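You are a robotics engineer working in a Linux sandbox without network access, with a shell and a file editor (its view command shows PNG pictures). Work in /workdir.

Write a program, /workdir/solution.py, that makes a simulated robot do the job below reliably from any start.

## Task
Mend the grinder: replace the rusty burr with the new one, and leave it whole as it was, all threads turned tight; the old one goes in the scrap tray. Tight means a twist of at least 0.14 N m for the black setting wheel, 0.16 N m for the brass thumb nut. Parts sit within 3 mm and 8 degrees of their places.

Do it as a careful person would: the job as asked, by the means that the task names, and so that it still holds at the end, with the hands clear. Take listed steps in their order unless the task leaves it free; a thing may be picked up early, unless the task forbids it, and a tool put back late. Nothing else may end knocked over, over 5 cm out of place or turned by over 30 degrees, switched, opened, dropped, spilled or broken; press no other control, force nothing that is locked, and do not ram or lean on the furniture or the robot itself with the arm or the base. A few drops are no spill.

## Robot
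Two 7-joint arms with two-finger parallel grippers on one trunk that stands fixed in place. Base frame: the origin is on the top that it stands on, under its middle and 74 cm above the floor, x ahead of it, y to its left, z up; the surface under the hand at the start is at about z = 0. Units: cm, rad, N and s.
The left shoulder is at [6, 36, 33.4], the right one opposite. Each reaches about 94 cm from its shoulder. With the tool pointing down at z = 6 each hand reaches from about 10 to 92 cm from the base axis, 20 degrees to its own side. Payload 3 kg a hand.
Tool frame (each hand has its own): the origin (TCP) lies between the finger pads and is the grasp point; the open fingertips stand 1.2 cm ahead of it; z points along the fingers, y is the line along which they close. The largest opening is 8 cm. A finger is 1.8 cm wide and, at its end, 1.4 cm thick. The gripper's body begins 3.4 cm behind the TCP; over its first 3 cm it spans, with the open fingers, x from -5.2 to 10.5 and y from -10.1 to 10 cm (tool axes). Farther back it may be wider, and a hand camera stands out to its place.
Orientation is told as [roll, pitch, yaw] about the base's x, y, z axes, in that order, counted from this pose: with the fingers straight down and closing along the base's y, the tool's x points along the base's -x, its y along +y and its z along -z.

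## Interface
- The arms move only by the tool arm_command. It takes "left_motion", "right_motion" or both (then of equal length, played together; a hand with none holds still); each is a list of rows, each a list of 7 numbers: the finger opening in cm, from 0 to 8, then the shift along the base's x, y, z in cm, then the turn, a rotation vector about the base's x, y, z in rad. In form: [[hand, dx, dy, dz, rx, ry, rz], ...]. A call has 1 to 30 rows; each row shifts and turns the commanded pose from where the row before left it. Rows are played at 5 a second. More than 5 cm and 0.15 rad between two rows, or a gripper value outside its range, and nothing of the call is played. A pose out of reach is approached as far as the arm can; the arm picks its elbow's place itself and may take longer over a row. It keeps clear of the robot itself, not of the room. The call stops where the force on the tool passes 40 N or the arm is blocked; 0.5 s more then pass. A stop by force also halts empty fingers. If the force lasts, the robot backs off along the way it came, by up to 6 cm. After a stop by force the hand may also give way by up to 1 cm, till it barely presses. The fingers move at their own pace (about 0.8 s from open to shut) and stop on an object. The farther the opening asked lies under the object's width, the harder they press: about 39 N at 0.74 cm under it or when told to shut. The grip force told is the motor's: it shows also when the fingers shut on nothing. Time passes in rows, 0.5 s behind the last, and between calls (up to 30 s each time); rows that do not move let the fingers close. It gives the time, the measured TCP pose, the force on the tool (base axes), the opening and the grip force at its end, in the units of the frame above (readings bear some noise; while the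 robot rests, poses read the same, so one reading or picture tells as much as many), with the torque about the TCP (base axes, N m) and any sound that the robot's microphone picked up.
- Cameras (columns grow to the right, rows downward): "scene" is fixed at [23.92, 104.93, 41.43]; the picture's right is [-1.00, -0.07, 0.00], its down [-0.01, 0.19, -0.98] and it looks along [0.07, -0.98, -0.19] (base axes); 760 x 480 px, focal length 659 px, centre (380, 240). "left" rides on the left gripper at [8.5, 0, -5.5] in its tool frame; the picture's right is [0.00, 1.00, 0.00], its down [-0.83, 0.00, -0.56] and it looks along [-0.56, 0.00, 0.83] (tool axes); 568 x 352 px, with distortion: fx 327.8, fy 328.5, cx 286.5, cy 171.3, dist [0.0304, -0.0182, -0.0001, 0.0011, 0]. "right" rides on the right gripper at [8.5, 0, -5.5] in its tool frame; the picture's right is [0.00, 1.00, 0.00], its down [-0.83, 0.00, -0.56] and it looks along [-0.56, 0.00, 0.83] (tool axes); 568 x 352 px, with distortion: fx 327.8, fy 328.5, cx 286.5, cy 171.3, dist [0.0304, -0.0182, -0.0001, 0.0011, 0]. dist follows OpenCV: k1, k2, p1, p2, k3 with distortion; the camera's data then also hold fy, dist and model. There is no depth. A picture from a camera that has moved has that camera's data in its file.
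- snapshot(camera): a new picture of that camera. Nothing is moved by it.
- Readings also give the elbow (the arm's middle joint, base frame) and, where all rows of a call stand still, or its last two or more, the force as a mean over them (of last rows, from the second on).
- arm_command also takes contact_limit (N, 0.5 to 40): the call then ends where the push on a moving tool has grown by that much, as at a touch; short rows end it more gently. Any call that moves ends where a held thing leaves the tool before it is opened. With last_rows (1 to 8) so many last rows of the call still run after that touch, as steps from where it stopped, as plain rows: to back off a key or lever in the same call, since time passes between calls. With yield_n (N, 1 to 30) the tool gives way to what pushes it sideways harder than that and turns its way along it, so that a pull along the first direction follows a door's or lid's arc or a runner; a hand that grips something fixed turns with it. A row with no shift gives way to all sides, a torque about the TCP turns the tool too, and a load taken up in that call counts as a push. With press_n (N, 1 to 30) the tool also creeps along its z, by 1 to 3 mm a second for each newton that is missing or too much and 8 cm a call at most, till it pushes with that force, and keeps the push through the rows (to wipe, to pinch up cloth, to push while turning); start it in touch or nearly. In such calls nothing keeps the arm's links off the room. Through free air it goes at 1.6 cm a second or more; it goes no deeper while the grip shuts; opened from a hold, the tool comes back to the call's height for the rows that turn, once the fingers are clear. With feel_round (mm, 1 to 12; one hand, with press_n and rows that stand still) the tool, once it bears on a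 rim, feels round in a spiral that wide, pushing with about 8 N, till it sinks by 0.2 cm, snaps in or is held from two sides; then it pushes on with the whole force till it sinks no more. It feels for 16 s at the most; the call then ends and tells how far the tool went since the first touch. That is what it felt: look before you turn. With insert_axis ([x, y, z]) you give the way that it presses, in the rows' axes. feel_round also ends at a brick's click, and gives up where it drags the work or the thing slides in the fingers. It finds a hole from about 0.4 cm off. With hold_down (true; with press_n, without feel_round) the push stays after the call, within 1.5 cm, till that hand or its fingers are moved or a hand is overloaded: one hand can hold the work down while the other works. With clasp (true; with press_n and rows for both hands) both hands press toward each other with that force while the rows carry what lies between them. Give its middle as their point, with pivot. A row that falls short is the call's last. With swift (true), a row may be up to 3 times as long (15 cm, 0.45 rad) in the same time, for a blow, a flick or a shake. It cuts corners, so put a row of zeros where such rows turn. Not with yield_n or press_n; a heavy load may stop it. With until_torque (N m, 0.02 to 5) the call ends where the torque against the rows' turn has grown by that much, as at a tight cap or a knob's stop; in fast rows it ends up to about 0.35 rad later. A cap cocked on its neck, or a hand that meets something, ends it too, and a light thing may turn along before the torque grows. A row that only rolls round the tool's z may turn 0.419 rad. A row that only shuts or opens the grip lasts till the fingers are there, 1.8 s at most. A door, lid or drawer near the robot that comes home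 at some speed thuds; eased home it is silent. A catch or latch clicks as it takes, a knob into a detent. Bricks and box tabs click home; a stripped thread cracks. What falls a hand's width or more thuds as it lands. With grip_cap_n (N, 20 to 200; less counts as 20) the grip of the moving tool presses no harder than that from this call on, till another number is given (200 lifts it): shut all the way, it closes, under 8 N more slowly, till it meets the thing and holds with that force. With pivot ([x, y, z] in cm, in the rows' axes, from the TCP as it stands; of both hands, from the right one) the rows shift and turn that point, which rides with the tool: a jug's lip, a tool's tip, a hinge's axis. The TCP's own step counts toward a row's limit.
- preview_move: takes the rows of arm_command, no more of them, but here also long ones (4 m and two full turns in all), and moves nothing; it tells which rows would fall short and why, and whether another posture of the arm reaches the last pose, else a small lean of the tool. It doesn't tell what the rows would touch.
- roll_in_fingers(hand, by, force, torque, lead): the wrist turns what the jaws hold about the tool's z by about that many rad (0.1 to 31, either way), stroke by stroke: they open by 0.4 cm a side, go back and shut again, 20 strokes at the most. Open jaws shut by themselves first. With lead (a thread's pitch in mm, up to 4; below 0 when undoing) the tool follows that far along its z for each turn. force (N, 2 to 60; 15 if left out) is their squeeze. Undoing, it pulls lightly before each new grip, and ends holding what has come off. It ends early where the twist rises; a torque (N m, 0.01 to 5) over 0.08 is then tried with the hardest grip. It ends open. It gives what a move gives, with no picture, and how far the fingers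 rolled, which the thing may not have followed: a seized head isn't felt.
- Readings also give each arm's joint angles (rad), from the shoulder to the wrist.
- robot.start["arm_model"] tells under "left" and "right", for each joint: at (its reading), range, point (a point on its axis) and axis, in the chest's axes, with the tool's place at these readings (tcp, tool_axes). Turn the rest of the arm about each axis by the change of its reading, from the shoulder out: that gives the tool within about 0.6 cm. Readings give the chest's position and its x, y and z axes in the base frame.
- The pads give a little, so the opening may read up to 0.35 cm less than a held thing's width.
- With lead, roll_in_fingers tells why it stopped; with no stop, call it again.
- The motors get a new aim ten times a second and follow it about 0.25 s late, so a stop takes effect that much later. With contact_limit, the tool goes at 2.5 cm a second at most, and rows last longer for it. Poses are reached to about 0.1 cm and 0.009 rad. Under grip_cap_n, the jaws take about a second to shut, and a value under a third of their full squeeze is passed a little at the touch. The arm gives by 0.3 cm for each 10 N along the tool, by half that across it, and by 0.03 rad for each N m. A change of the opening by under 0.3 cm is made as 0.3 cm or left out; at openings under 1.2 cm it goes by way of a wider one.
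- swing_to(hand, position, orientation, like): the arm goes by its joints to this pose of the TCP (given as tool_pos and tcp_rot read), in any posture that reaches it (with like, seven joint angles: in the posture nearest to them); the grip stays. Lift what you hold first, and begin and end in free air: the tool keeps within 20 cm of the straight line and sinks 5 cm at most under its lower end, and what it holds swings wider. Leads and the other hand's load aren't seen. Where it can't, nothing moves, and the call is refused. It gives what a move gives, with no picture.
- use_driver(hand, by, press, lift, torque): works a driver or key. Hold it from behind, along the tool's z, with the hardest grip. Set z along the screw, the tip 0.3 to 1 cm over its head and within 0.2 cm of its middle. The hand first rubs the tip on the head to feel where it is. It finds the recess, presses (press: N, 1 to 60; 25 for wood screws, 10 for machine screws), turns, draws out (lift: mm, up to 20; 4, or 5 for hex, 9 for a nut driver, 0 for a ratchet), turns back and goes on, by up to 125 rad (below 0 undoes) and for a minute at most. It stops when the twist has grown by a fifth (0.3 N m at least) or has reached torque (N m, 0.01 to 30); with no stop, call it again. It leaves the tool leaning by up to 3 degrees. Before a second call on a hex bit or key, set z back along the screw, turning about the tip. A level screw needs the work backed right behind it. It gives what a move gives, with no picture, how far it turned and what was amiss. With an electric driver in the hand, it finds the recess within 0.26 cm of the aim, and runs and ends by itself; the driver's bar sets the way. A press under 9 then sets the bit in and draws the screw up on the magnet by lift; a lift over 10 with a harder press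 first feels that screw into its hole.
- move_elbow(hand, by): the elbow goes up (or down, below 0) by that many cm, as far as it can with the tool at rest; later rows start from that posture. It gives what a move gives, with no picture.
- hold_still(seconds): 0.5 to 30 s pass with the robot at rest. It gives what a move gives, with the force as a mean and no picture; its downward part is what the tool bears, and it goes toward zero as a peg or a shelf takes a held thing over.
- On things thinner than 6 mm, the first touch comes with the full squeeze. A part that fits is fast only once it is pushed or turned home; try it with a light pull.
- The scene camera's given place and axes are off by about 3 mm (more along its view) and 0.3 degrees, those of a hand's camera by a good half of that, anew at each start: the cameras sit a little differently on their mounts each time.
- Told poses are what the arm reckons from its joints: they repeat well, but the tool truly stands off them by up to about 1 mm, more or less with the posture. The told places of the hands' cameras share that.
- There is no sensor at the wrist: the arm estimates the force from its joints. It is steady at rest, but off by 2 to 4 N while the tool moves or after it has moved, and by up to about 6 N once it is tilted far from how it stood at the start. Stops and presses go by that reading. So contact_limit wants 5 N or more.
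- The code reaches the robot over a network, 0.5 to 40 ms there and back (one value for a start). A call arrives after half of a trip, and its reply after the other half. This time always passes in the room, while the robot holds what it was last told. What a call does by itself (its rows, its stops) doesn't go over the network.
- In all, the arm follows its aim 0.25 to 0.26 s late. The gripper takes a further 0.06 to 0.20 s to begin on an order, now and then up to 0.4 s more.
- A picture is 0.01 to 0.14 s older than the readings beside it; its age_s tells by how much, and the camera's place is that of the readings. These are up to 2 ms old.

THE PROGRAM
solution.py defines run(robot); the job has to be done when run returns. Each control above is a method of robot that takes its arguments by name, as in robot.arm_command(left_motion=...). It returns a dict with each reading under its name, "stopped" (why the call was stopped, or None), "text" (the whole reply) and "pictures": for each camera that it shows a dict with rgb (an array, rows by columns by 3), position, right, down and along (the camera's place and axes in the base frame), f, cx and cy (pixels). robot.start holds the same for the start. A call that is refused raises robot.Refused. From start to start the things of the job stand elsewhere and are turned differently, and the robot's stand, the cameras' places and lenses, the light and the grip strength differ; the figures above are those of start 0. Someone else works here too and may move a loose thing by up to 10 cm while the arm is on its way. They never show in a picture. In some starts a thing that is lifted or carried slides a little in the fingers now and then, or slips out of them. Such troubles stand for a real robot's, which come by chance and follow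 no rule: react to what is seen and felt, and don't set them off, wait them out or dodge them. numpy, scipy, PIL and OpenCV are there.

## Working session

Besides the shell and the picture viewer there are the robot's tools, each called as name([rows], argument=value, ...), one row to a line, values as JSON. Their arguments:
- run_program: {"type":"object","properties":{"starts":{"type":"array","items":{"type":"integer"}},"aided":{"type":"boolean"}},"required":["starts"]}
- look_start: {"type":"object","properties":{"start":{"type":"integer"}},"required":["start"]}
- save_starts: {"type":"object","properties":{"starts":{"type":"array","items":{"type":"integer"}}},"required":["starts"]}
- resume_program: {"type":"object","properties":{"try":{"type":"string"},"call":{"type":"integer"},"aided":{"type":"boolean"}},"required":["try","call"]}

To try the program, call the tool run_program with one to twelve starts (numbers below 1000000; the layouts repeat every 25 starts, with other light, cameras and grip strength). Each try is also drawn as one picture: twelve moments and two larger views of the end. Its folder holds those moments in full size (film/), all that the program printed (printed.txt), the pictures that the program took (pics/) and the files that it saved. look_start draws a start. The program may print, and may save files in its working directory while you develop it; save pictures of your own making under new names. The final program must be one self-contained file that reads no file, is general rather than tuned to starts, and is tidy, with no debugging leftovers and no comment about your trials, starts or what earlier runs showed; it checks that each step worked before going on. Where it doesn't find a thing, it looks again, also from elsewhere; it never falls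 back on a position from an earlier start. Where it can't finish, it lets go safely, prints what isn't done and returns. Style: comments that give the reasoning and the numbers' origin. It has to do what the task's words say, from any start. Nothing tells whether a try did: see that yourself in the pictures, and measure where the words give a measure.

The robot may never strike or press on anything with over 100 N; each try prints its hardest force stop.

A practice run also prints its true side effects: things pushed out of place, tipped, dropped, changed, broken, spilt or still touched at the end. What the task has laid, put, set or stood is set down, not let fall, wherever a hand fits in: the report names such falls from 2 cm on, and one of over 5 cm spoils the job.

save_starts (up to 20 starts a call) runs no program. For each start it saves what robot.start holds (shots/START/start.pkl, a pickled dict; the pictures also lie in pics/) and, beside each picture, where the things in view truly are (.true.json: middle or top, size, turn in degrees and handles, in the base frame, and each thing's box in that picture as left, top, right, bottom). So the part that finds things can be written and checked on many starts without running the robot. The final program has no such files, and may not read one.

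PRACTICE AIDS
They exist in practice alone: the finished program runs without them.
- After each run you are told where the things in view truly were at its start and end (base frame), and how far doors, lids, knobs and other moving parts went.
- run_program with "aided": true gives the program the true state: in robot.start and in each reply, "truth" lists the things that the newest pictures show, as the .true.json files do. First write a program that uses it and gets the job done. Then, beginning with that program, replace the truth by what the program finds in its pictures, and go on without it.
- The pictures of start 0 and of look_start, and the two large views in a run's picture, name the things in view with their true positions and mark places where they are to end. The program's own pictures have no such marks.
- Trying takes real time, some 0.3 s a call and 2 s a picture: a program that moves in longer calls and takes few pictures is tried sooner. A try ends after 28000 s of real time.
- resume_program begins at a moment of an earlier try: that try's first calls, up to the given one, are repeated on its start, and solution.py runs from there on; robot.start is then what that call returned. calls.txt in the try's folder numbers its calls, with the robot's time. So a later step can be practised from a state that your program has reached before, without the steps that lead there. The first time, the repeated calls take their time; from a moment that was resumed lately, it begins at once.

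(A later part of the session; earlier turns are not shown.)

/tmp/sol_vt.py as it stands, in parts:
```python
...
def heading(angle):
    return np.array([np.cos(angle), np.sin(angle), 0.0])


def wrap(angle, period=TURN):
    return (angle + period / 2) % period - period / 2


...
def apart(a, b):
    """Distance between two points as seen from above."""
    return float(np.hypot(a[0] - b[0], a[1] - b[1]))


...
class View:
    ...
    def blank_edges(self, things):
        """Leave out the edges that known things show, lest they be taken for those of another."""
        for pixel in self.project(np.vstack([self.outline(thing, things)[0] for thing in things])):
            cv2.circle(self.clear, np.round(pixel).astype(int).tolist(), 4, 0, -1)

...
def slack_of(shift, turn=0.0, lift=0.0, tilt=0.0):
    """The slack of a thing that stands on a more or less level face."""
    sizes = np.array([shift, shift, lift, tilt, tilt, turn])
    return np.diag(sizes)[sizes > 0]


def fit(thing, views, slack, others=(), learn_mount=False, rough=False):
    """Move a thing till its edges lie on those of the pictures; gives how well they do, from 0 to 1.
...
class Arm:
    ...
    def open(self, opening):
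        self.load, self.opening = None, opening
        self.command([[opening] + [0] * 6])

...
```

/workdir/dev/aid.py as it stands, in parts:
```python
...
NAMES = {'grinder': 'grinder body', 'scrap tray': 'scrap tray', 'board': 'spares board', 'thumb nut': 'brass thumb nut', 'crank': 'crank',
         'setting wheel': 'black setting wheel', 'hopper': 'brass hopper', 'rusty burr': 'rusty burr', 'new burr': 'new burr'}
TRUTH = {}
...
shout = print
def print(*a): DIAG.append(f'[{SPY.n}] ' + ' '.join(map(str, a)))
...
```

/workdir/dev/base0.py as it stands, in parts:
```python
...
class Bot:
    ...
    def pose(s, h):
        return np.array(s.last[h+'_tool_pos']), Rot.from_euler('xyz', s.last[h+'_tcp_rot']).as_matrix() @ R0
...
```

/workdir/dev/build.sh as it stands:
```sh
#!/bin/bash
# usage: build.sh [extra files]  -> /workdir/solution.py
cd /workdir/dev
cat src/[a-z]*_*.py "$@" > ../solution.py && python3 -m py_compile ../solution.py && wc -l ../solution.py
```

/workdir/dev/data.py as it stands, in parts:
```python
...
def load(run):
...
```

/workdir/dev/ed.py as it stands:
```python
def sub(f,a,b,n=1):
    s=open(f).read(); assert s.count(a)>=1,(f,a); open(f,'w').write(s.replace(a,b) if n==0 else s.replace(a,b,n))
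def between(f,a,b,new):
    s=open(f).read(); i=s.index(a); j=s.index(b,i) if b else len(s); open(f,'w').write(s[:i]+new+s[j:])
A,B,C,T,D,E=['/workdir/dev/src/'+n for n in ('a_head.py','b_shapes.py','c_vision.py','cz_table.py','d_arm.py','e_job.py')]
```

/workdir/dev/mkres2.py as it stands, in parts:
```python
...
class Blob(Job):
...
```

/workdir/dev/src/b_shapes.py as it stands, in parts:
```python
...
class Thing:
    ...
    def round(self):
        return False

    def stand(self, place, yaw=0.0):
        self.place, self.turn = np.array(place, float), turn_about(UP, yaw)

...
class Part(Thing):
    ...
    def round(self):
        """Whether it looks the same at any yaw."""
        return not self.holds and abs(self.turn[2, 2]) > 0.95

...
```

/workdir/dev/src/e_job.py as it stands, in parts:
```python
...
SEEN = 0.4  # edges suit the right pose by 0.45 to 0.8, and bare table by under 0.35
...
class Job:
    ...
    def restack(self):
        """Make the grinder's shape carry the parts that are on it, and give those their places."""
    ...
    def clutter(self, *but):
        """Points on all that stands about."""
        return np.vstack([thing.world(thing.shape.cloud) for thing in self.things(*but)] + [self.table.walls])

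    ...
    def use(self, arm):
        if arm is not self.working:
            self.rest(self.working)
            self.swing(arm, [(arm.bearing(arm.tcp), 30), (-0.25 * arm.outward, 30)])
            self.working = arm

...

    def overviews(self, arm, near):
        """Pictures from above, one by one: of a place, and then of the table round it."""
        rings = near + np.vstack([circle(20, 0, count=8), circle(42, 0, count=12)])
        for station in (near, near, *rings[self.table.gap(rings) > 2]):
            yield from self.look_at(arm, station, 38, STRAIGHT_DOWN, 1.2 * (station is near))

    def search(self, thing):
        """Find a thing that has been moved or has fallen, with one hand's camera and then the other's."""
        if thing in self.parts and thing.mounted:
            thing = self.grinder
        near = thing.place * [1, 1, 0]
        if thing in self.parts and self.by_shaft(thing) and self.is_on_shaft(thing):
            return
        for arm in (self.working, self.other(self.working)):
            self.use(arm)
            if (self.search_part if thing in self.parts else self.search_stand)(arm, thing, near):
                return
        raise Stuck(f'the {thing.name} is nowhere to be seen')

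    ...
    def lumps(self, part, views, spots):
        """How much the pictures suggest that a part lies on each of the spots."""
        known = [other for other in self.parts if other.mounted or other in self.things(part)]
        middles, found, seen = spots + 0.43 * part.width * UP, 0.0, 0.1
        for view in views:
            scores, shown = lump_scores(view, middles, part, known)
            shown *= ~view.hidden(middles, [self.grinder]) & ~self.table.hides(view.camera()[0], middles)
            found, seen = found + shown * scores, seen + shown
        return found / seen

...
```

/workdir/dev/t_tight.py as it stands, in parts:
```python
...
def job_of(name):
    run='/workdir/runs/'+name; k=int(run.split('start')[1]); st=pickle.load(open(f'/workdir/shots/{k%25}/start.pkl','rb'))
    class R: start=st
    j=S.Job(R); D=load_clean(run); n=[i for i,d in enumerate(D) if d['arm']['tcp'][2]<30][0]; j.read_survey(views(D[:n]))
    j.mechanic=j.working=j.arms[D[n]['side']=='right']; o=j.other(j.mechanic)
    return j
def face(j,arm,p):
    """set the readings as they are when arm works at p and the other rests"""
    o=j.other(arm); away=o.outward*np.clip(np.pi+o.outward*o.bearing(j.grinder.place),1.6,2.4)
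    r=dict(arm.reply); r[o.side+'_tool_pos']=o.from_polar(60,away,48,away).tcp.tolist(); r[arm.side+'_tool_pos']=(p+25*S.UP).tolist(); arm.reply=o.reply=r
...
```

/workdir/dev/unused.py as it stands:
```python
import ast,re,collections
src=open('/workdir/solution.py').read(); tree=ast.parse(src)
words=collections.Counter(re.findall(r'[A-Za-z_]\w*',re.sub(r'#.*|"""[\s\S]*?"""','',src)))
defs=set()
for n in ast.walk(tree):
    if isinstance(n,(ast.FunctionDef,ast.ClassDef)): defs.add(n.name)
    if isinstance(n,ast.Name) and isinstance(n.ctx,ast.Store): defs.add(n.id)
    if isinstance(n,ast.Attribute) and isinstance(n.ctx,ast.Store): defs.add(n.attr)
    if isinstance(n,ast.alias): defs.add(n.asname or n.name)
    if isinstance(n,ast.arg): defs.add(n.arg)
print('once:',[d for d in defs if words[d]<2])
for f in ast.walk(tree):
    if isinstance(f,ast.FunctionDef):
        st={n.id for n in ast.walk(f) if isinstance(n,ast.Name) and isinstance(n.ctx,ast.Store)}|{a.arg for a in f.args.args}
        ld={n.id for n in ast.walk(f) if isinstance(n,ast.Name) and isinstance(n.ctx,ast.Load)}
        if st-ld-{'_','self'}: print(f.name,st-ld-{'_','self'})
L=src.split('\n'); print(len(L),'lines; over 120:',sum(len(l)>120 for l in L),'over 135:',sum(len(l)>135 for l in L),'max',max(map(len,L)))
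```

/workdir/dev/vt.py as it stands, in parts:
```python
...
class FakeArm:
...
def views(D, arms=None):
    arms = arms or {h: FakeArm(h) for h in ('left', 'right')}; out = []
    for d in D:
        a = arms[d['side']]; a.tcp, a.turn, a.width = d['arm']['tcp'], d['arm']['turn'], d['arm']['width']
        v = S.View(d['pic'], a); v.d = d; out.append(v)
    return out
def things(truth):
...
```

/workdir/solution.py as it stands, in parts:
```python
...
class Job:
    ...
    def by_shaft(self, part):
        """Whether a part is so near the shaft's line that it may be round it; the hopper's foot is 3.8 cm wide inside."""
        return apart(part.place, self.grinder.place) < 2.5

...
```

```bash
cd /workdir; python3 dev/mkres2.py 052_start158; cat dev/x_crank.py | head -30; cat dev/aid.py | head -70; cat dev/mocks.sh
```

```text
052_start158 4 left 0.6351930013842979 [ 21.82 -12.43   0.  ] -96.17024784492274


def st(tag):
    c, b, n = TRUTH['crank'], TRUTH['grinder body'], TRUTH['brass thumb nut']
    shout(tag, 'crank %.0f body %.0f %s nut %.0f' % ((c['yaw'] - b['yaw'] + 180) % 360 - 180, b['yaw'], b['centre'][:2], n['yaw']))
class X(Blob):
    tw = []
    def twist(self, arm, part, angle, squeeze, drop=0.0):
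        t = Job.twist(self, arm, part, angle, squeeze, drop); self.tw.append('%.2f>%.2f' % (angle, t)); return t
    def tighten_nut(self, arm, longest):
        st('before'); self.tw = []; Job.tighten_nut(self, arm, longest); st('  ' + ' '.join(self.tw))
    def inspect(self, arm):
        a = Job.inspect(self, arm); st('seen %.1f' % np.degrees(a)); return a
    def travel_to_best(self, arm, poses, rise):
        if BAR and apart(poses[0].tcp, self.grinder.place) > 5: poses = [p for p in poses if apart(p.tcp, self.grinder.place) < BAR]
        return Job.travel_to_best(self, arm, poses, rise)
    def steps(self):
        yield 'restore', self.restore
        yield 'go', self.check
JOB = X
BAR = 4


# ======================= practice only: a log of the calls =======================
import pickle, time, traceback
NAMES = {'grinder': 'grinder body', 'scrap tray': 'scrap tray', 'board': 'spares board', 'thumb nut': 'brass thumb nut', 'crank': 'crank',
         'setting wheel': 'black setting wheel', 'hopper': 'brass hopper', 'rusty burr': 'rusty burr', 'new burr': 'new burr'}
TRUTH = {}
LOG = []
DIAG = []
shout = print
def print(*a): DIAG.append(f'[{SPY.n}] ' + ' '.join(map(str, a)))
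class Spy:
    def __init__(s, robot):
        s.r = robot; s.start = robot.start; s.Refused = robot.Refused; s.n = 0; s.job = None; s.tag = ''; s.t = 0
        s.note(robot.start)
    def note(s, r):
        for t in r.get('truth', []):
            TRUTH[t['name']] = dict(t, n=s.n)
    def __getattr__(s, name):
        f = getattr(s.r, name)
        def call(**kw):
            r = f(**kw); s.n += 1; s.note(r); s.t = r.get('time_s', s.t)
            e = dict(n=s.n, call=name, tag=s.tag, why=[f.name for f in traceback.extract_stack()[-7:-1]], kw=kw, reply={k: v for k, v in r.items() if k not in ('pictures', 'text')})
            if 'pictures' in r:
                e['cam'] = {c: {k: v for k, v in p.items() if k != 'rgb'} for c, p in r['pictures'].items()}
            j = s.job
            if j:
                e['arms'] = {a.side: dict(aim=a.aim, tcp=a.tcp, turn=a.turn, width=a.reading('width'), load=a.load and a.load.name, in_hand=a.load and a.load.in_hand, mount=a.mount.copy(), yaw=a.pose.yaw, lean=a.pose.lean) for a in j.arms}
                e['belief'] = {t.name: (t.place, t.turn, getattr(t, 'mounted', None)) for t in (j.grinder, j.tray, j.board, *j.parts)}
            LOG.append(e)
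            if name == 'preview_move':
                for k in r:
                    if 'fall short' in k: DIAG.append(f'   preview {s.n} {s.tag} {r[k][r[k].find('('):][:70]}')
            if name == 'arm_command':
                for k in r:
                    if 'out of reach' in k or 'sound' in k or 'heard' in k or 'leant' in k: DIAG.append(f'   call {s.n} {s.tag} {k} {str(r[k])[:120]}')
                if r['stopped'] and 'as much as was asked' not in r['stopped']: DIAG.append(f"   stop {s.n} {s.tag} {r['stopped'][:90]}")
            return r
        return call


_fit = fit
def fit(thing, views, slack, *a, **k):
    p = thing.place; q = _fit(thing, views, slack, *a, **k)
    who = traceback.extract_stack()[-2].name
    if who not in ('find', 'recognise', 'fit_best'):
        FITS.append((SPY.n, who, thing.name, q, p, thing.place, thing.turn))
        if q < 0.45: DIAG.append(f'   low {SPY.n} {who} {thing.name} {q:.2f}')
    return q
_recognise = recognise
def recognise(part, views, spot, others, propped):
    e = _recognise(part, views, spot, others, propped); q = e + .3 * colour_share(part, views); t = TRUTH.get(NAMES[part.name], {})
    DIAG.append(f'   recognise {SPY.n} {part.name} q {q:.2f} views {len(views)} at {np.round(part.world(part.shape.extremes.mean(0)), 1)} tilt {np.degrees(part.tilt):.0f} yaw {np.degrees(part.yaw):.0f}; true {t.get("centre")} {t.get("tilt")} {t.get("yaw")} edges {e:.2f}')
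    return e
FITS = []
JOB = Job
def run(robot):
    global SPY
    SPY = spy = Spy(robot); job = JOB(spy); spy.job = job
    t0 = time.process_time()
    try:
        for name, step in job.steps():
            spy.tag = name
            step()
            print(name, 'ok t=%.0f call %d' % (spy.t, spy.n), job.working.side[0])
        end = 'DONE cpu %.0f' % (time.process_time() - t0)
    except (Lost, Stuck, robot.Refused) as trouble:
        end = f'STOPPED {spy.tag}: {trouble}'
        job.let_go()
    except Exception:
#!/bin/bash
cd /workdir; a=("$@"); h=$(( (${#a[@]}+1)/2 ))
OMP_NUM_THREADS=1 python3 dev/mock.py "${a[@]:0:$h}" > /tmp/o1 2>&1 & OMP_NUM_THREADS=1 python3 dev/mock.py "${a[@]:$h}" > /tmp/o2 2>&1; wait; cat /tmp/o1 /tmp/o2 | cut -c1-300 | head -40
```

```bash
cd /workdir; cat > dev/x_wall.py <<'EOF'


class X(Blob):
    def restore(self):
        Blob.restore(self)
        self.mechanic, self.working = self.arms
        self.working.opening = 5.0
        for p, xy, yaw in ((self.hopper, (24.0, -1.1), -130), (self.wheel, (38.0, -25.1), 95), (self.nut, (37.0, -18.1), 38)):
            p.mounted = False; p.stand([*xy, 0], np.radians(yaw))
        self.crank.mounted = False; self.crank.stand(np.array([25.7, -25.2, 0]) - 3.585 * heading(np.radians(150)), np.radians(150))
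        self.new.mounted = False; self.new.stand([12.2, 6.3, 0.6]); self.rusty.stand([48, -26, 0]); self.missing = [self.rusty]
        self.restack()
    def take(self, arm, part, grasps):
        Job.take(self, arm, part, grasps); t = TRUTH[NAMES[part.name]]
        shout('took', part.name, np.round(arm.pose.tcp, 1), 'yaw %.2f lean %.2f span %.2f' % (arm.pose.yaw, arm.pose.lean, arm.span), len(grasps), t['centre'], t['tilt'], TRUTH['scrap tray']['centre'])
    def steps(self):
        yield 'restore', self.restore
        yield list(Job.steps(self))[5]
JOB = X
EOF
dev/build.sh aid.py res_blob.py x_wall.py
```

```text
2061 ../solution.py
```

resume_program(try="052_start158", call=221, aided=true)

```text
start 158: the program ran to its end; ended at 357 s after 18 calls; force stops 0; side effects: none; picture: runs/054_start158/film.png
truly, at the start (base frame, cm): grinder body middle [21.8, -12.5, 8.3], turned -96.0 degrees; new burr middle [12.2, 6.3, 1.9], turned -78.0 degrees; brass hopper middle [21.8, -12.5, 10.0], turned -96.0 degrees; crank middle [21.4, -16.1, 16.3], turned -96.0 degrees; black setting wheel middle [21.8, -12.5, 13.7], turned -96.0 degrees; brass thumb nut middle [21.8, -12.5, 16.4], turned -96.0 degrees; scrap top [52.8, -33.7, 0.4], turned -43.0 degrees; coffee maker brew button middle [59.0, 20.1, 37.2], slid to -0.0 (shut 0.0, open 0.3); coffee maker lid middle [54.3, 29.1, 39.9], turned to -0.0 degrees (shut 0.0, open 85.0); spice grinder leaflet middle [47.4, 0.8, 13.3], turned -48.0 degrees; coffee maker water tank middle [66.3, 17.1, 27.7], turned -135.0 degrees; capsule coffee maker middle [59.4, 24.0, 28.5], turned -135.0 degrees; scrap tray middle [52.8, -33.7, 1.1], turned -43.0 degrees
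truly, at the end (base frame, cm): grinder body middle [21.8, -12.5, 8.3], turned -96.0 degrees; new burr middle [12.2, 6.3, 1.9], turned -78.0 degrees; brass hopper middle [24.0, -1.1, 2.9], turned -130.0 degrees; crank middle [25.7, -25.2, 1.9], turned 150.0 degrees; black setting wheel middle [38.0, -25.1, 0.6], turned 95.0 degrees; brass thumb nut middle [37.0, -18.1, 0.9], turned 38.0 degrees; rusty burr middle [50.1, -27.1, 1.3], turned -74.0 degrees; scrap top [53.2, -34.1, 0.4], turned -46.0 degrees; scrap tray middle [53.2, -34.1, 1.1], turned -46.0 degrees; spice grinder leaflet middle [47.4, 0.8, 13.3], turned -48.0 degrees
truly, parts that move: coffee maker brew button slides from 0 (shut) to 3 (open) mm: -0 at the start, -0 to -0 on the way, -0 at the end; coffee maker lid turns from 0 (shut) to 85 (open) degrees: -0 at the start, -0 to -0 on the way, -0 at the end
STOPPED put the rusty burr in the tray: no hand can get at the rusty burr
```

```bash
cd /workdir; cat runs/054_start158/diag.txt | head -20; cat dev/src/cz_table.py; cat > /tmp/t1.py <<'EOF'
import sys; sys.path.insert(0,'/workdir/dev')
from t_tight import *
j=job_of('052_start158'); L=pickle.load(open('/workdir/runs/054_start158/log.pkl','rb')); L=L['log'] if isinstance(L,dict) else L
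b=L[-1]['belief']
for t in (j.grinder,j.tray,j.board,*j.parts):
    t.place,t.turn,m=b[t.name]
    if m is not None: t.mounted=m
j.restack(); j.missing=[]; p=j.rusty; print(p.place,np.degrees(p.tilt),j.tray.place,np.degrees(j.tray.yaw))
arm=j.arms[1]; face(j,arm,p.place)
import matplotlib; matplotlib.use('Agg'); import matplotlib.pyplot as P
c=j.clutter(); P.figure(figsize=(9,9)); P.scatter(c[:,0],c[:,1],c=c[:,2],s=3); P.axis('equal'); P.xlim(0,80); P.ylim(-60,20); P.savefig('/workdir/v/m1.png')
EOF
python3 /tmp/t1.py
```

```text
[0] restore ok t=0 call 0 r
   recognise 14 rusty burr q 0.87 views 2 at [ 49.7 -27.3   1.1] tilt 180 yaw -179; true [50.1, -27.1, 1.3] 180 -74.0 edges 0.61
[18] STOPPED put the rusty burr in the tray: no hand can get at the rusty burr
class Table:
    """Where the table top is free, on a grid of 1 cm.  All else counts as a wall."""

    CORNER = np.array([-24.0, -70.0])
    SIZE = (108, 141)
    LOW_WALL = 28.0  # within the table's outline: a little over the leaflet that stands there
    HIGH_WALL = 42.0  # beyond it: the tallest thing on the counter

    def __init__(self, views):
        self.cells = np.dstack([*(np.indices(self.SIZE) + self.CORNER[:, None, None]), np.zeros(self.SIZE)])
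        self.views = views
        bare = np.any([sample(self.bare(view), view.project(self.cells)) > 0.5 for view in views], axis=0)
        # The counter is of wood too, but its side parts it from the top on which the robot stands.
        self.top = self.main_patch(ndimage.binary_opening(bare, np.ones((3, 3))), 45)
        self.wall_in([], [])

    @staticmethod
    def bare(view):
        """The wood in a picture, with the lamps' glare on it."""
        wood = view.colours['wood'] > 0
        holes, count = ndimage.label(ndimage.binary_fill_holes(wood) & ~wood)
        shade = ndimage.mean(view.colours['dark'] + view.colours['blue'], holes, np.arange(count + 1))
        return (wood | ((holes > 0) & (shade[holes] < 0.1))).astype(np.float32)

    def wall_in(self, things, posts):
        """Leave as wall only what neither the things, which may move, nor the robot's posts account for."""
        strange, covered = np.zeros((2, *self.SIZE), bool)
        for view in self.views:
            pixels = view.project(self.cells)
            shown, behind = sample(view.clear, pixels) > 0.5, sample(view.cover(things, 6), pixels) > 0
            strange |= shown & ~behind
            covered |= shown & behind
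        # Behind the robot the arms swing round, so nothing stands there.
        free = self.top | (covered & ~strange) | ((self.cells[..., 0] < 0) & (np.abs(self.cells[..., 1]) < 50))
        for post in posts:
            free |= np.linalg.norm(self.cells[..., :2] - post[:2], axis=2) < 17
        free |= ~ndimage.binary_opening(~free, np.ones((3, 3)))
        self.gaps = ndimage.distance_transform_edt(free)
        within = cv2.fillConvexPoly(np.zeros(self.SIZE), cv2.convexHull(np.argwhere(self.top)[:, ::-1].astype(np.int32)), 1)
        self.heights = np.where(free, 0, np.where(within, self.LOW_WALL, self.HIGH_WALL))
        self.lean_leaflet()
        roof = (self.cells + self.heights[..., None] * UP)[::4, ::4][~free[::4, ::4]]
        faces = [self.cells[(self.heights >= z) & ndimage.binary_dilation(self.heights < z)][::2] + z * UP
                 for z in np.arange(3.5, self.HIGH_WALL + 1, 3.5)]
        self.walls = np.vstack([roof, *faces])

    def lean_leaflet(self):
        """The leaflet leans back from a straight foot 42 cm long, which leaves room for a hand.

        Of its 30 degrees 20 are counted, as the higher links of the arm are only roughly known.
        """
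        leaflet = self.main_patch(self.heights == self.LOW_WALL, 60)
        if leaflet.any():
            depths = self.cells[leaflet] @ np.array([heading(angle) for angle in np.linspace(-1.3, 1.3, 261)]).T
            depths -= depths.min(0)
            depth = depths[:, np.argmax((depths < 2.5).sum(0))]
            if (depth < 2.5).sum() > 2 * 35:  # else its foot does not show, and it stays a sheer wall
                self.heights[leaflet] = np.minimum(3.5 + depth / np.tan(np.radians(20)), self.LOW_WALL)

    def main_patch(self, mask, reach):
        """The patch of a mask that has the most cells within that reach of the robot."""
        patches, _ = ndimage.label(mask)
        near = patches[mask & (np.linalg.norm(self.cells, axis=2) < reach)]
        return mask & (patches == np.argmax(np.bincount(near, minlength=1)))

    def places(self, step=1):
        """The places on the top, and those that things on it may hide."""
        return self.cells[::step, ::step][ndimage.distance_transform_edt(~self.top)[::step, ::step] < 9]

    def hides(self, eye, points):
        """Whether a wall stands between an eye and each point."""
        rays = points + np.linspace(0.05, 0.95, 10)[:, None, None] * (eye - points)
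        return (ndimage.map_coordinates(self.heights, (rays[..., :2] - self.CORNER).T, order=0) > rays[..., 2].T).any(1)

    def gap(self, points):
        return ndimage.map_coordinates(self.gaps, (points[:, :2] - self.CORNER).T, order=1)


[ 49.66 -27.26   2.57] 179.99999914622634 [ 52.08 -33.87   0.  ] 46.37153322892618Traceback (most recent call last):
  File "/tmp/t1.py", line 10, in <module>
    import matplotlib; matplotlib.use('Agg'); import matplotlib.pyplot as P
    ^^^^^^^^^^^^^^^^^
ModuleNotFoundError: No module named 'matplotlib'
```

```bash
cd /workdir; cat > /tmp/e3.py <<'EOF'
import sys; sys.path.insert(0,'/workdir/dev')
from ed import *
sub(E,'''        for view in views:
            view.blank_edges(self.things(part))
''','''        for stand in (self.tray, self.board):  # it may have knocked these aside, and the fingers will pass close by them
            moved = replace(stand)
            if apart(stand.place, spot) < 11 and fit(moved, views, slack_of(1.5, 0.15), self.things(stand, part)) > SEEN + 0.1:
                stand.place, stand.turn = moved.place, moved.turn
        for view in views:
            view.blank_edges(self.things(part))
''')
EOF
python3 /tmp/e3.py; sed -n 58,90p dev/vt.py; cat dev/data.py | head -50; ls v/*.pkl
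```

```text
    return D,V
def cases(name=None):
    for c in pickle.load(open('/workdir/v/cases.pkl','rb')):
        if name and c['name']!=name: continue
        arms={h:FakeArm(h) for h in ('left','right')}; views(c['first'][:2],arms); V=views(c['D'],arms)
        for v in V: v.mount[:]=v.d['arm']['mount']
        B=c['B']; P={t.name:t for t in S.make_parts()}; p=P[c['name']]; p.place,p.turn=B[c['name']][:2]
        g=S.Thing('grinder',S.BODY); g.place,g.turn=B['grinder'][:2]
        for k,t in P.items():
            if B[k][2]: g.shape=g.shape.carrying(t.shape,t.seat)
        yield c,V,p,g
"""Loads the pictures of a run with their camera data, truth and the arm's state."""
import pickle, glob, os, numpy as np, cv2
def load(run):
    L = pickle.load(open(f'{run}/log.pkl', 'rb')); out = []; truth = {}
    files = sorted(f for f in glob.glob(f'{run}/pics/*.png') if not os.path.basename(f).startswith('000_'))
    files.sort(key=lambda f: int(os.path.basename(f).split('_')[0]))
    snaps = [e for e in L if e['call'] == 'snapshot']
    for e, f in zip(snaps, files):
        side = e['kw']['camera']; assert side in f, (f, side)
        pic = dict(e['cam'][side], rgb=cv2.imread(f)[..., ::-1].copy())
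        now = {t['name']: t for t in e['reply'].get('truth', [])}
        truth = {**truth, **now}
        out.append(dict(file=f, side=side, pic=pic, now=now, truth=truth, arm=e['arms'][side], tag=e['tag'], belief=e['belief'], n=e['n'], why=e.get('why')))
    return out
import json
def load_clean(run, width=4.0):
    """Pictures of a clean run; the tool's pose follows from the camera's."""
    CAM = np.array([[0, 1, 0], [-.83, 0, -.56], [-.56, 0, .83]]) / [[1], [1.00125], [1.00125]]; out = []
    for f in sorted((f for f in glob.glob(f'{run}/pics/*.png') if not os.path.basename(f).startswith('000_')), key=lambda f: int(os.path.basename(f).split('_')[0])):
        j = json.load(open(f[:-4] + '.json')); R = np.array([j['right'], j['down'], j['along']]).T @ CAM
        out.append(dict(file=f, n=int(os.path.basename(f).split('_')[0]), side=f[:-4].split('_')[-1], pic=dict(j, rgb=cv2.imread(f)[..., ::-1].copy()),
                        arm=dict(tcp=np.array(j['position']) - R @ [8.5, 0, -5.5], turn=R, width=width if len(out) > 3 else 8.0)))
    return out
v/cases.pkl
v/leaf.pkl
v/mounts.pkl
```

```bash
cd /workdir; cat > dev/t_stand.py <<'EOF'
import sys,os; sys.path.insert(0,'/workdir/dev')
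from vt import *
rng=np.random.default_rng(0); n=0
for run in sorted(glob.glob('/workdir/runs/0[2-5]*_start*'))[int(sys.argv[1])::2]:
    if not os.path.exists(run+'/log.pkl'): continue
    try: D=load(run)
    except Exception as e: continue
    idx=[i for i,d in enumerate(D[:-1]) if d['why'] and 'search_part' in d['why'] and 'overviews' not in d['why'] and D[i+1]['why']==d['why'] and (i==0 or D[i-1]['why']!=d['why'])]
    for i in idx:
        d=D[i]; c=d['pic']; spot=np.array(c['position'])+np.array(c['along'])*(c['position'][2]-1)/-c['along'][2]
        T=things(D[i+1]['truth'])
        for k in ('scrap tray','board'):
            B=d['belief']; true=T.get(k) or S.Thing(k,S.BOARD if k=='board' else S.TRAY,*B[k][:2])
            if S.apart(true.place,spot)>11: continue
            arms={h:FakeArm(h) for h in ('left','right')}; views(D[:2],arms); V=views(D[i:i+2],arms)
            for v in V: v.mount[:]=v.d['arm']['mount']
            g=S.Thing('grinder',S.BODY,*B['grinder'][:2]); out=[]
            for _ in range(4):
                m=S.replace(true); m.stand(true.place*[1,1,0]+rng.uniform(-1,1,3)*[1,1,0],true.yaw+rng.uniform(-.08,.08))
                q=S.fit(m,V,S.slack_of(1.5,.15),[g]); out.append('%.2f:%.2f/%.0f'%(q,S.apart(m.place,true.place),np.degrees(S.wrap(m.yaw-true.yaw))))
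            print(run[-12:],k,'%.1f'%S.apart(true.place,spot),k in T,*out,flush=True)
EOF
export OMP_NUM_THREADS=1 OPENBLAS_NUM_THREADS=1; (timeout 250 python3 dev/t_stand.py 0 > /tmp/w1.txt 2>&1 &); sleep 2; timeout 250 python3 dev/t_stand.py 1 > /tmp/w2.txt 2>&1; sleep 5; cat /tmp/w1.txt /tmp/w2.txt | head -60
```

```text
/026_start27 board 2.9 True 0.74:0.01/-0 0.74:0.01/-0 0.74:0.01/-0 0.74:0.01/-0
/028_start32 board 5.4 True 0.73:0.11/0 0.68:0.32/0 0.73:0.11/0 0.73:0.11/0
/029_start64 board 3.0 True 0.70:0.09/-0 0.70:0.09/-0 0.70:0.09/-0 0.70:0.09/-0
031_start108 scrap tray 11.0 True 0.78:0.10/-0 0.78:0.10/-0 0.78:0.10/-0 0.78:0.10/-0
034_start122 board 8.4 True 0.63:0.48/-1 0.63:0.48/-1 0.63:0.48/-1 0.61:0.63/-1
034_start122 board 8.4 True 0.60:0.51/-1 0.60:0.67/-1 0.60:0.67/-1 0.60:0.51/-1
/044_start83 board 7.3 True 0.58:0.26/1 0.58:0.26/1 0.58:0.26/1 0.58:0.26/1
/044_start83 board 7.4 True 0.70:0.06/-0 0.70:0.06/-0 0.70:0.06/-0 0.70:0.06/-0
/028_start46 scrap tray 10.3 True 0.78:0.14/-1 0.78:0.14/-1 0.78:0.14/-1 0.78:0.14/-1
/029_start65 board 10.0 True 0.70:0.05/0 0.70:0.05/0 0.70:0.05/0 0.70:0.05/0
/029_start69 board 0.3 True 0.71:0.25/-1 0.71:0.25/-1 0.71:0.25/-1 0.71:0.25/-1
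/029_start69 board 0.4 True 0.72:0.25/-1 0.72:0.25/-1 0.72:0.25/-1 0.72:0.25/-1
/029_start69 board 0.4 True 0.71:0.25/-1 0.71:0.25/-1 0.71:0.25/-1 0.71:0.25/-1
054_start158 scrap tray 7.2 True 0.11:0.78/3 0.12:0.42/0 0.11:1.41/4 0.11:1.41/4
```

```bash
cd /workdir; ls runs/054_start158/pics | tr '\n' ' '; dev/build.sh aid.py res_blob.py x_wall.py
```

```text
256_right.json 256_right.png 262_right.json 262_right.png 267_right.json 267_right.png 271_right.json 271_right.png 2065 ../solution.py
```

resume_program(try="052_start158", call=221, aided=true)

```text
start 158: the program ran to its end; ended at 490 s after 115 calls; force stops 0; side effects: none; picture: runs/055_start158/film.png
truly, at the start (base frame, cm): grinder body middle [21.8, -12.5, 8.3], turned -96.0 degrees; new burr middle [12.2, 6.3, 1.9], turned -78.0 degrees; brass hopper middle [21.8, -12.5, 10.0], turned -96.0 degrees; crank middle [21.4, -16.1, 16.3], turned -96.0 degrees; black setting wheel middle [21.8, -12.5, 13.7], turned -96.0 degrees; brass thumb nut middle [21.8, -12.5, 16.4], turned -96.0 degrees; scrap top [52.8, -33.7, 0.4], turned -43.0 degrees; coffee maker brew button middle [59.0, 20.1, 37.2], slid to -0.0 (shut 0.0, open 0.3); coffee maker lid middle [54.3, 29.1, 39.9], turned to -0.0 degrees (shut 0.0, open 85.0); spice grinder leaflet middle [47.4, 0.8, 13.3], turned -48.0 degrees; coffee maker water tank middle [66.3, 17.1, 27.7], turned -135.0 degrees; capsule coffee maker middle [59.4, 24.0, 28.5], turned -135.0 degrees; scrap tray middle [52.8, -33.7, 1.1], turned -43.0 degrees
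truly, at the end (base frame, cm): grinder body middle [21.8, -12.5, 8.3], turned -96.0 degrees; new burr middle [12.2, 6.3, 1.9], turned -78.0 degrees; brass hopper middle [24.0, -1.1, 2.9], turned -130.0 degrees; crank middle [25.7, -25.2, 1.9], turned 150.0 degrees; black setting wheel middle [38.0, -25.1, 0.6], turned 95.0 degrees; brass thumb nut middle [37.0, -18.1, 0.9], turned 38.0 degrees; rusty burr middle [53.9, -34.1, 1.7], turned 45.0 degrees; scrap top [53.3, -34.2, 0.4], turned -46.0 degrees; scrap tray middle [53.3, -34.2, 1.1], turned -46.0 degrees; spice grinder leaflet middle [47.4, 0.8, 13.3], turned -48.0 degrees
truly, parts that move: coffee maker brew button slides from 0 (shut) to 3 (open) mm: -0 at the start, -0 to -0 on the way, -0 at the end; coffee maker lid turns from 0 (shut) to 85 (open) degrees: -0 at the start, -0 to -0 on the way, -0 at the end
took rusty burr [ 50.6 -27.3   5.5] yaw 2.21 lean -0.49 span 3.33 29 [50.1, -26.9, 4.3] 180 [53.3, -34.2, 1.1]
took rusty burr [ 38.6 -57.3   5. ] yaw 2.46 lean -0.49 span 3.26 203 [38.6, -57.3, 4.6] 111 [53.3, -34.2, 1.1]
took rusty burr [ 41.6 -46.4   4.7] yaw -0.00 lean 0.00 span 3.35 68 [41.9, -46.4, 4.3] 0 [53.3, -34.2, 1.1]
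DONE cpu 54
```

```bash
cd /workdir; dev/build.sh aid.py; timeout 500 dev/mocks.sh 25 26 28 30 41 49 33 37 44 47; python3 dev/unused.py; dev/build.sh; cp solution.py /tmp/clean_056.py; rm -rf /tmp/src_056; cp -r dev/src /tmp/src_056; diff /tmp/clean_052.py solution.py
```

```text
2034 ../solution.py
25 rrrrrrrrrrrr WHOLE [443] DONE cpu 37 leaf 2.5 t 600 calls 443 retries 0 []
26 llllllllllll WHOLE [443] DONE cpu 33 leaf 5.7 t 605 calls 443 retries 0 []
28 llllllllllll WHOLE [441] DONE cpu 29 leaf 2.2 t 582 calls 441 retries 0 []
30 rrrrrrlrrrrr WHOLE [461] DONE cpu 27 leaf 4.7 t 622 calls 461 retries 0 []
41 llllllrlllll WHOLE [464] DONE cpu 35 leaf 2.3 t 630 calls 464 retries 0 []
49 llllllllllll WHOLE [560] DONE cpu 38 leaf 3.2 t 697 calls 560 retries 0 []
33 llllllllllll WHOLE [442] DONE cpu 34 leaf 2.0 t 590 calls 442 retries 0 []
37 rrrrrrrrrrrr WHOLE [441] DONE cpu 29 leaf 5.0 t 592 calls 441 retries 0 []
44 rrrrrrlrrrrr WHOLE [460] DONE cpu 26 leaf 5.3 t 627 calls 460 retries 0 []
Traceback (most recent call last):
  File "/workdir/dev/mock.py", line 118, in <module>
    S.TRUTH.clear(); S.LOG.clear(); S.DIAG.clear(); m = Mock(n); buf = io.StringIO()
                                                        ~~~~^^^
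  File "/workdir/dev/mock.py", line 16, in __init__
    D = load(sorted(glob.glob(f'/workdir/runs/02[0-5]*_start{n}') or [f[:-8] for f in glob.glob(f'/workdir/runs/0[23]*_start{n}/log.pkl')])[0]); s.pics = {h: [d['pic'] for d in D[:4] if d['side'] == h] for h in ('left', 'right')}
             ~~~~~~~~~~~~~~~~~~~~~~~~~~~~~~~~~~~~~~~~~~~~~~~~~~~~~~~~~~~~~~~~~~~~~~~~~~~~~~~~~~~~~~~~~~~~~~~~~~~~~~~~~~~~~~~~~~~~~~~~~~~~~~^^^
IndexError: list index out of range
once: ['__getattr__']
run {'SPY'}
2035 lines; over 120: 55 over 135: 10 max 272
1960 ../solution.py
219a220,223
>     def bottom(self):
>         return self.world(self.shape.extremes)[:, 2].min()
> 
>     @property
927a932,936
> def between_fingers(pose, opening, points):
>     """Whether one of the points lies where the fingers shut."""
>     return (np.abs((points - pose.tcp) @ pose.turn - [0, 0, -1.1]) < [1.1, opening / 2, 2.3]).all(1).any()
> 
> 
1238c1247,1251
<         under = self.grinder if part.mounted else self.board if apart(part.place, self.board.place) < 7 else None
---
>         on_board = apart(part.place, self.board.place) < 7 and part.bottom > 0.3
>         under = self.grinder if part.mounted else self.board if on_board else None
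>         # A finger fits behind the tray's wall, but would then pinch that along with the part.
>         others = self.clutter(part, under)
>         alone = lambda rated: [(merit, pose) for merit, pose in rated if not between_fingers(pose, part.opening, others)]
1242c1255
<         rated = [] if part.fallen else self.rate_upright(arm, part, self.room(arm, part.opening, part, under), leans)
---
>         rated = [] if part.fallen else alone(self.rate_upright(arm, part, self.room(arm, part.opening, part, under), leans))
1251c1264,1268
<             rated = [(merit - 4, pose) for merit, pose in self.rate_anyhow(arm, part, self.room(arm, part.opening, under))]
---
>             room = self.room(arm, part.opening, under)
>             rated = alone(self.rate_anyhow(arm, part, room, range(4), np.linspace(-0.5, 0.5, 5)))
>             if len(rated) < 5:  # close by a wall: at any yaw, and with the pads' sides or very tips
>                 shifts = (-0.5, 0, 0), (0.5, 0, 0), (0, 0, -0.6)
>                 rated += alone(self.rate_anyhow(arm, part, room, range(4), np.linspace(-0.7, 0.7, 9), shifts))
1270c1287
<     def rate_anyhow(arm, part, room, quarters=range(4), skews=(0.0, -0.25, 0.25, -0.5, 0.5)):
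---
>     def rate_anyhow(arm, part, room, quarters, skews, shifts=((0, 0, 0),)):
1277,1279c1294,1295
<         floor = part.world(part.shape.extremes)[:, 2].min()
<         rated = []
<         for quarter, askew in itertools.product(quarters, skews):
---
>         floor, rated = part.bottom, []
>         for quarter, askew, shift in itertools.product(quarters, skews, shifts):
1284c1300
<                 tcp = part.world(handle) - 0.4 * turn[:, 2]  # toward the fingertips, where the hand is freer to lean
---
>                 tcp = part.world(handle) + turn @ (shift - 0.4 * UP)  # toward the fingertips, where the hand is freer to lean
1290,1291c1306,1307
<                     merit -= 8 * max(landing_leans(part)[1][0], 0.2) + 0.5 * abs(lean - 0.3) + 4 * abs(askew) * (abs(z) < 0.95)
<                     rated.append((merit, pose))
---
>                     merit -= 4 + 8 * max(landing_leans(part)[1][0], 0.2) + 0.5 * abs(lean - 0.3) + 4 * abs(askew) * (abs(z) < 0.95)
>                     rated.append((merit - any(shift), pose))
1370c1386
<             rated = [(merit - 4, pose) for merit, pose in self.rate_anyhow(arm, part, room, (0, 2), (0.0,))]
---
>             rated = self.rate_anyhow(arm, part, room, (0, 2), (0.0,))
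1783a1800,1803
>         for stand in (self.tray, self.board):  # it may have knocked these aside, and the fingers will pass close by them
>             moved = replace(stand)
>             if apart(stand.place, spot) < 11 and fit(moved, views, slack_of(1.5, 0.15), self.things(stand, part)) > SEEN + 0.1:
>                 stand.place, stand.turn = moved.place, moved.turn
```

```bash
cd /workdir; python3 - <<'EOF'
import sys; sys.path.insert(0,'/workdir/dev')
from ed import *
sub(E,"        others = self.clutter(part, under)\n","        others = self.clutter(part, self.grinder if self.by_shaft(part) else under)\n")
EOF
dev/build.sh aid.py; timeout 300 dev/mocks.sh 25 30; dev/build.sh; python3 dev/unused.py; cp solution.py /tmp/clean_056.py; rm -rf /tmp/src_056; cp -r dev/src /tmp/src_056
```

```text
2034 ../solution.py
25 rrrrrrrrrrrr WHOLE [443] DONE cpu 37 leaf 2.5 t 600 calls 443 retries 0 []
30 rrrrrrlrrrrr WHOLE [461] DONE cpu 37 leaf 4.7 t 622 calls 461 retries 0 []
1960 ../solution.py
once: ['run']
1961 lines; over 120: 46 over 135: 4 max 151
```

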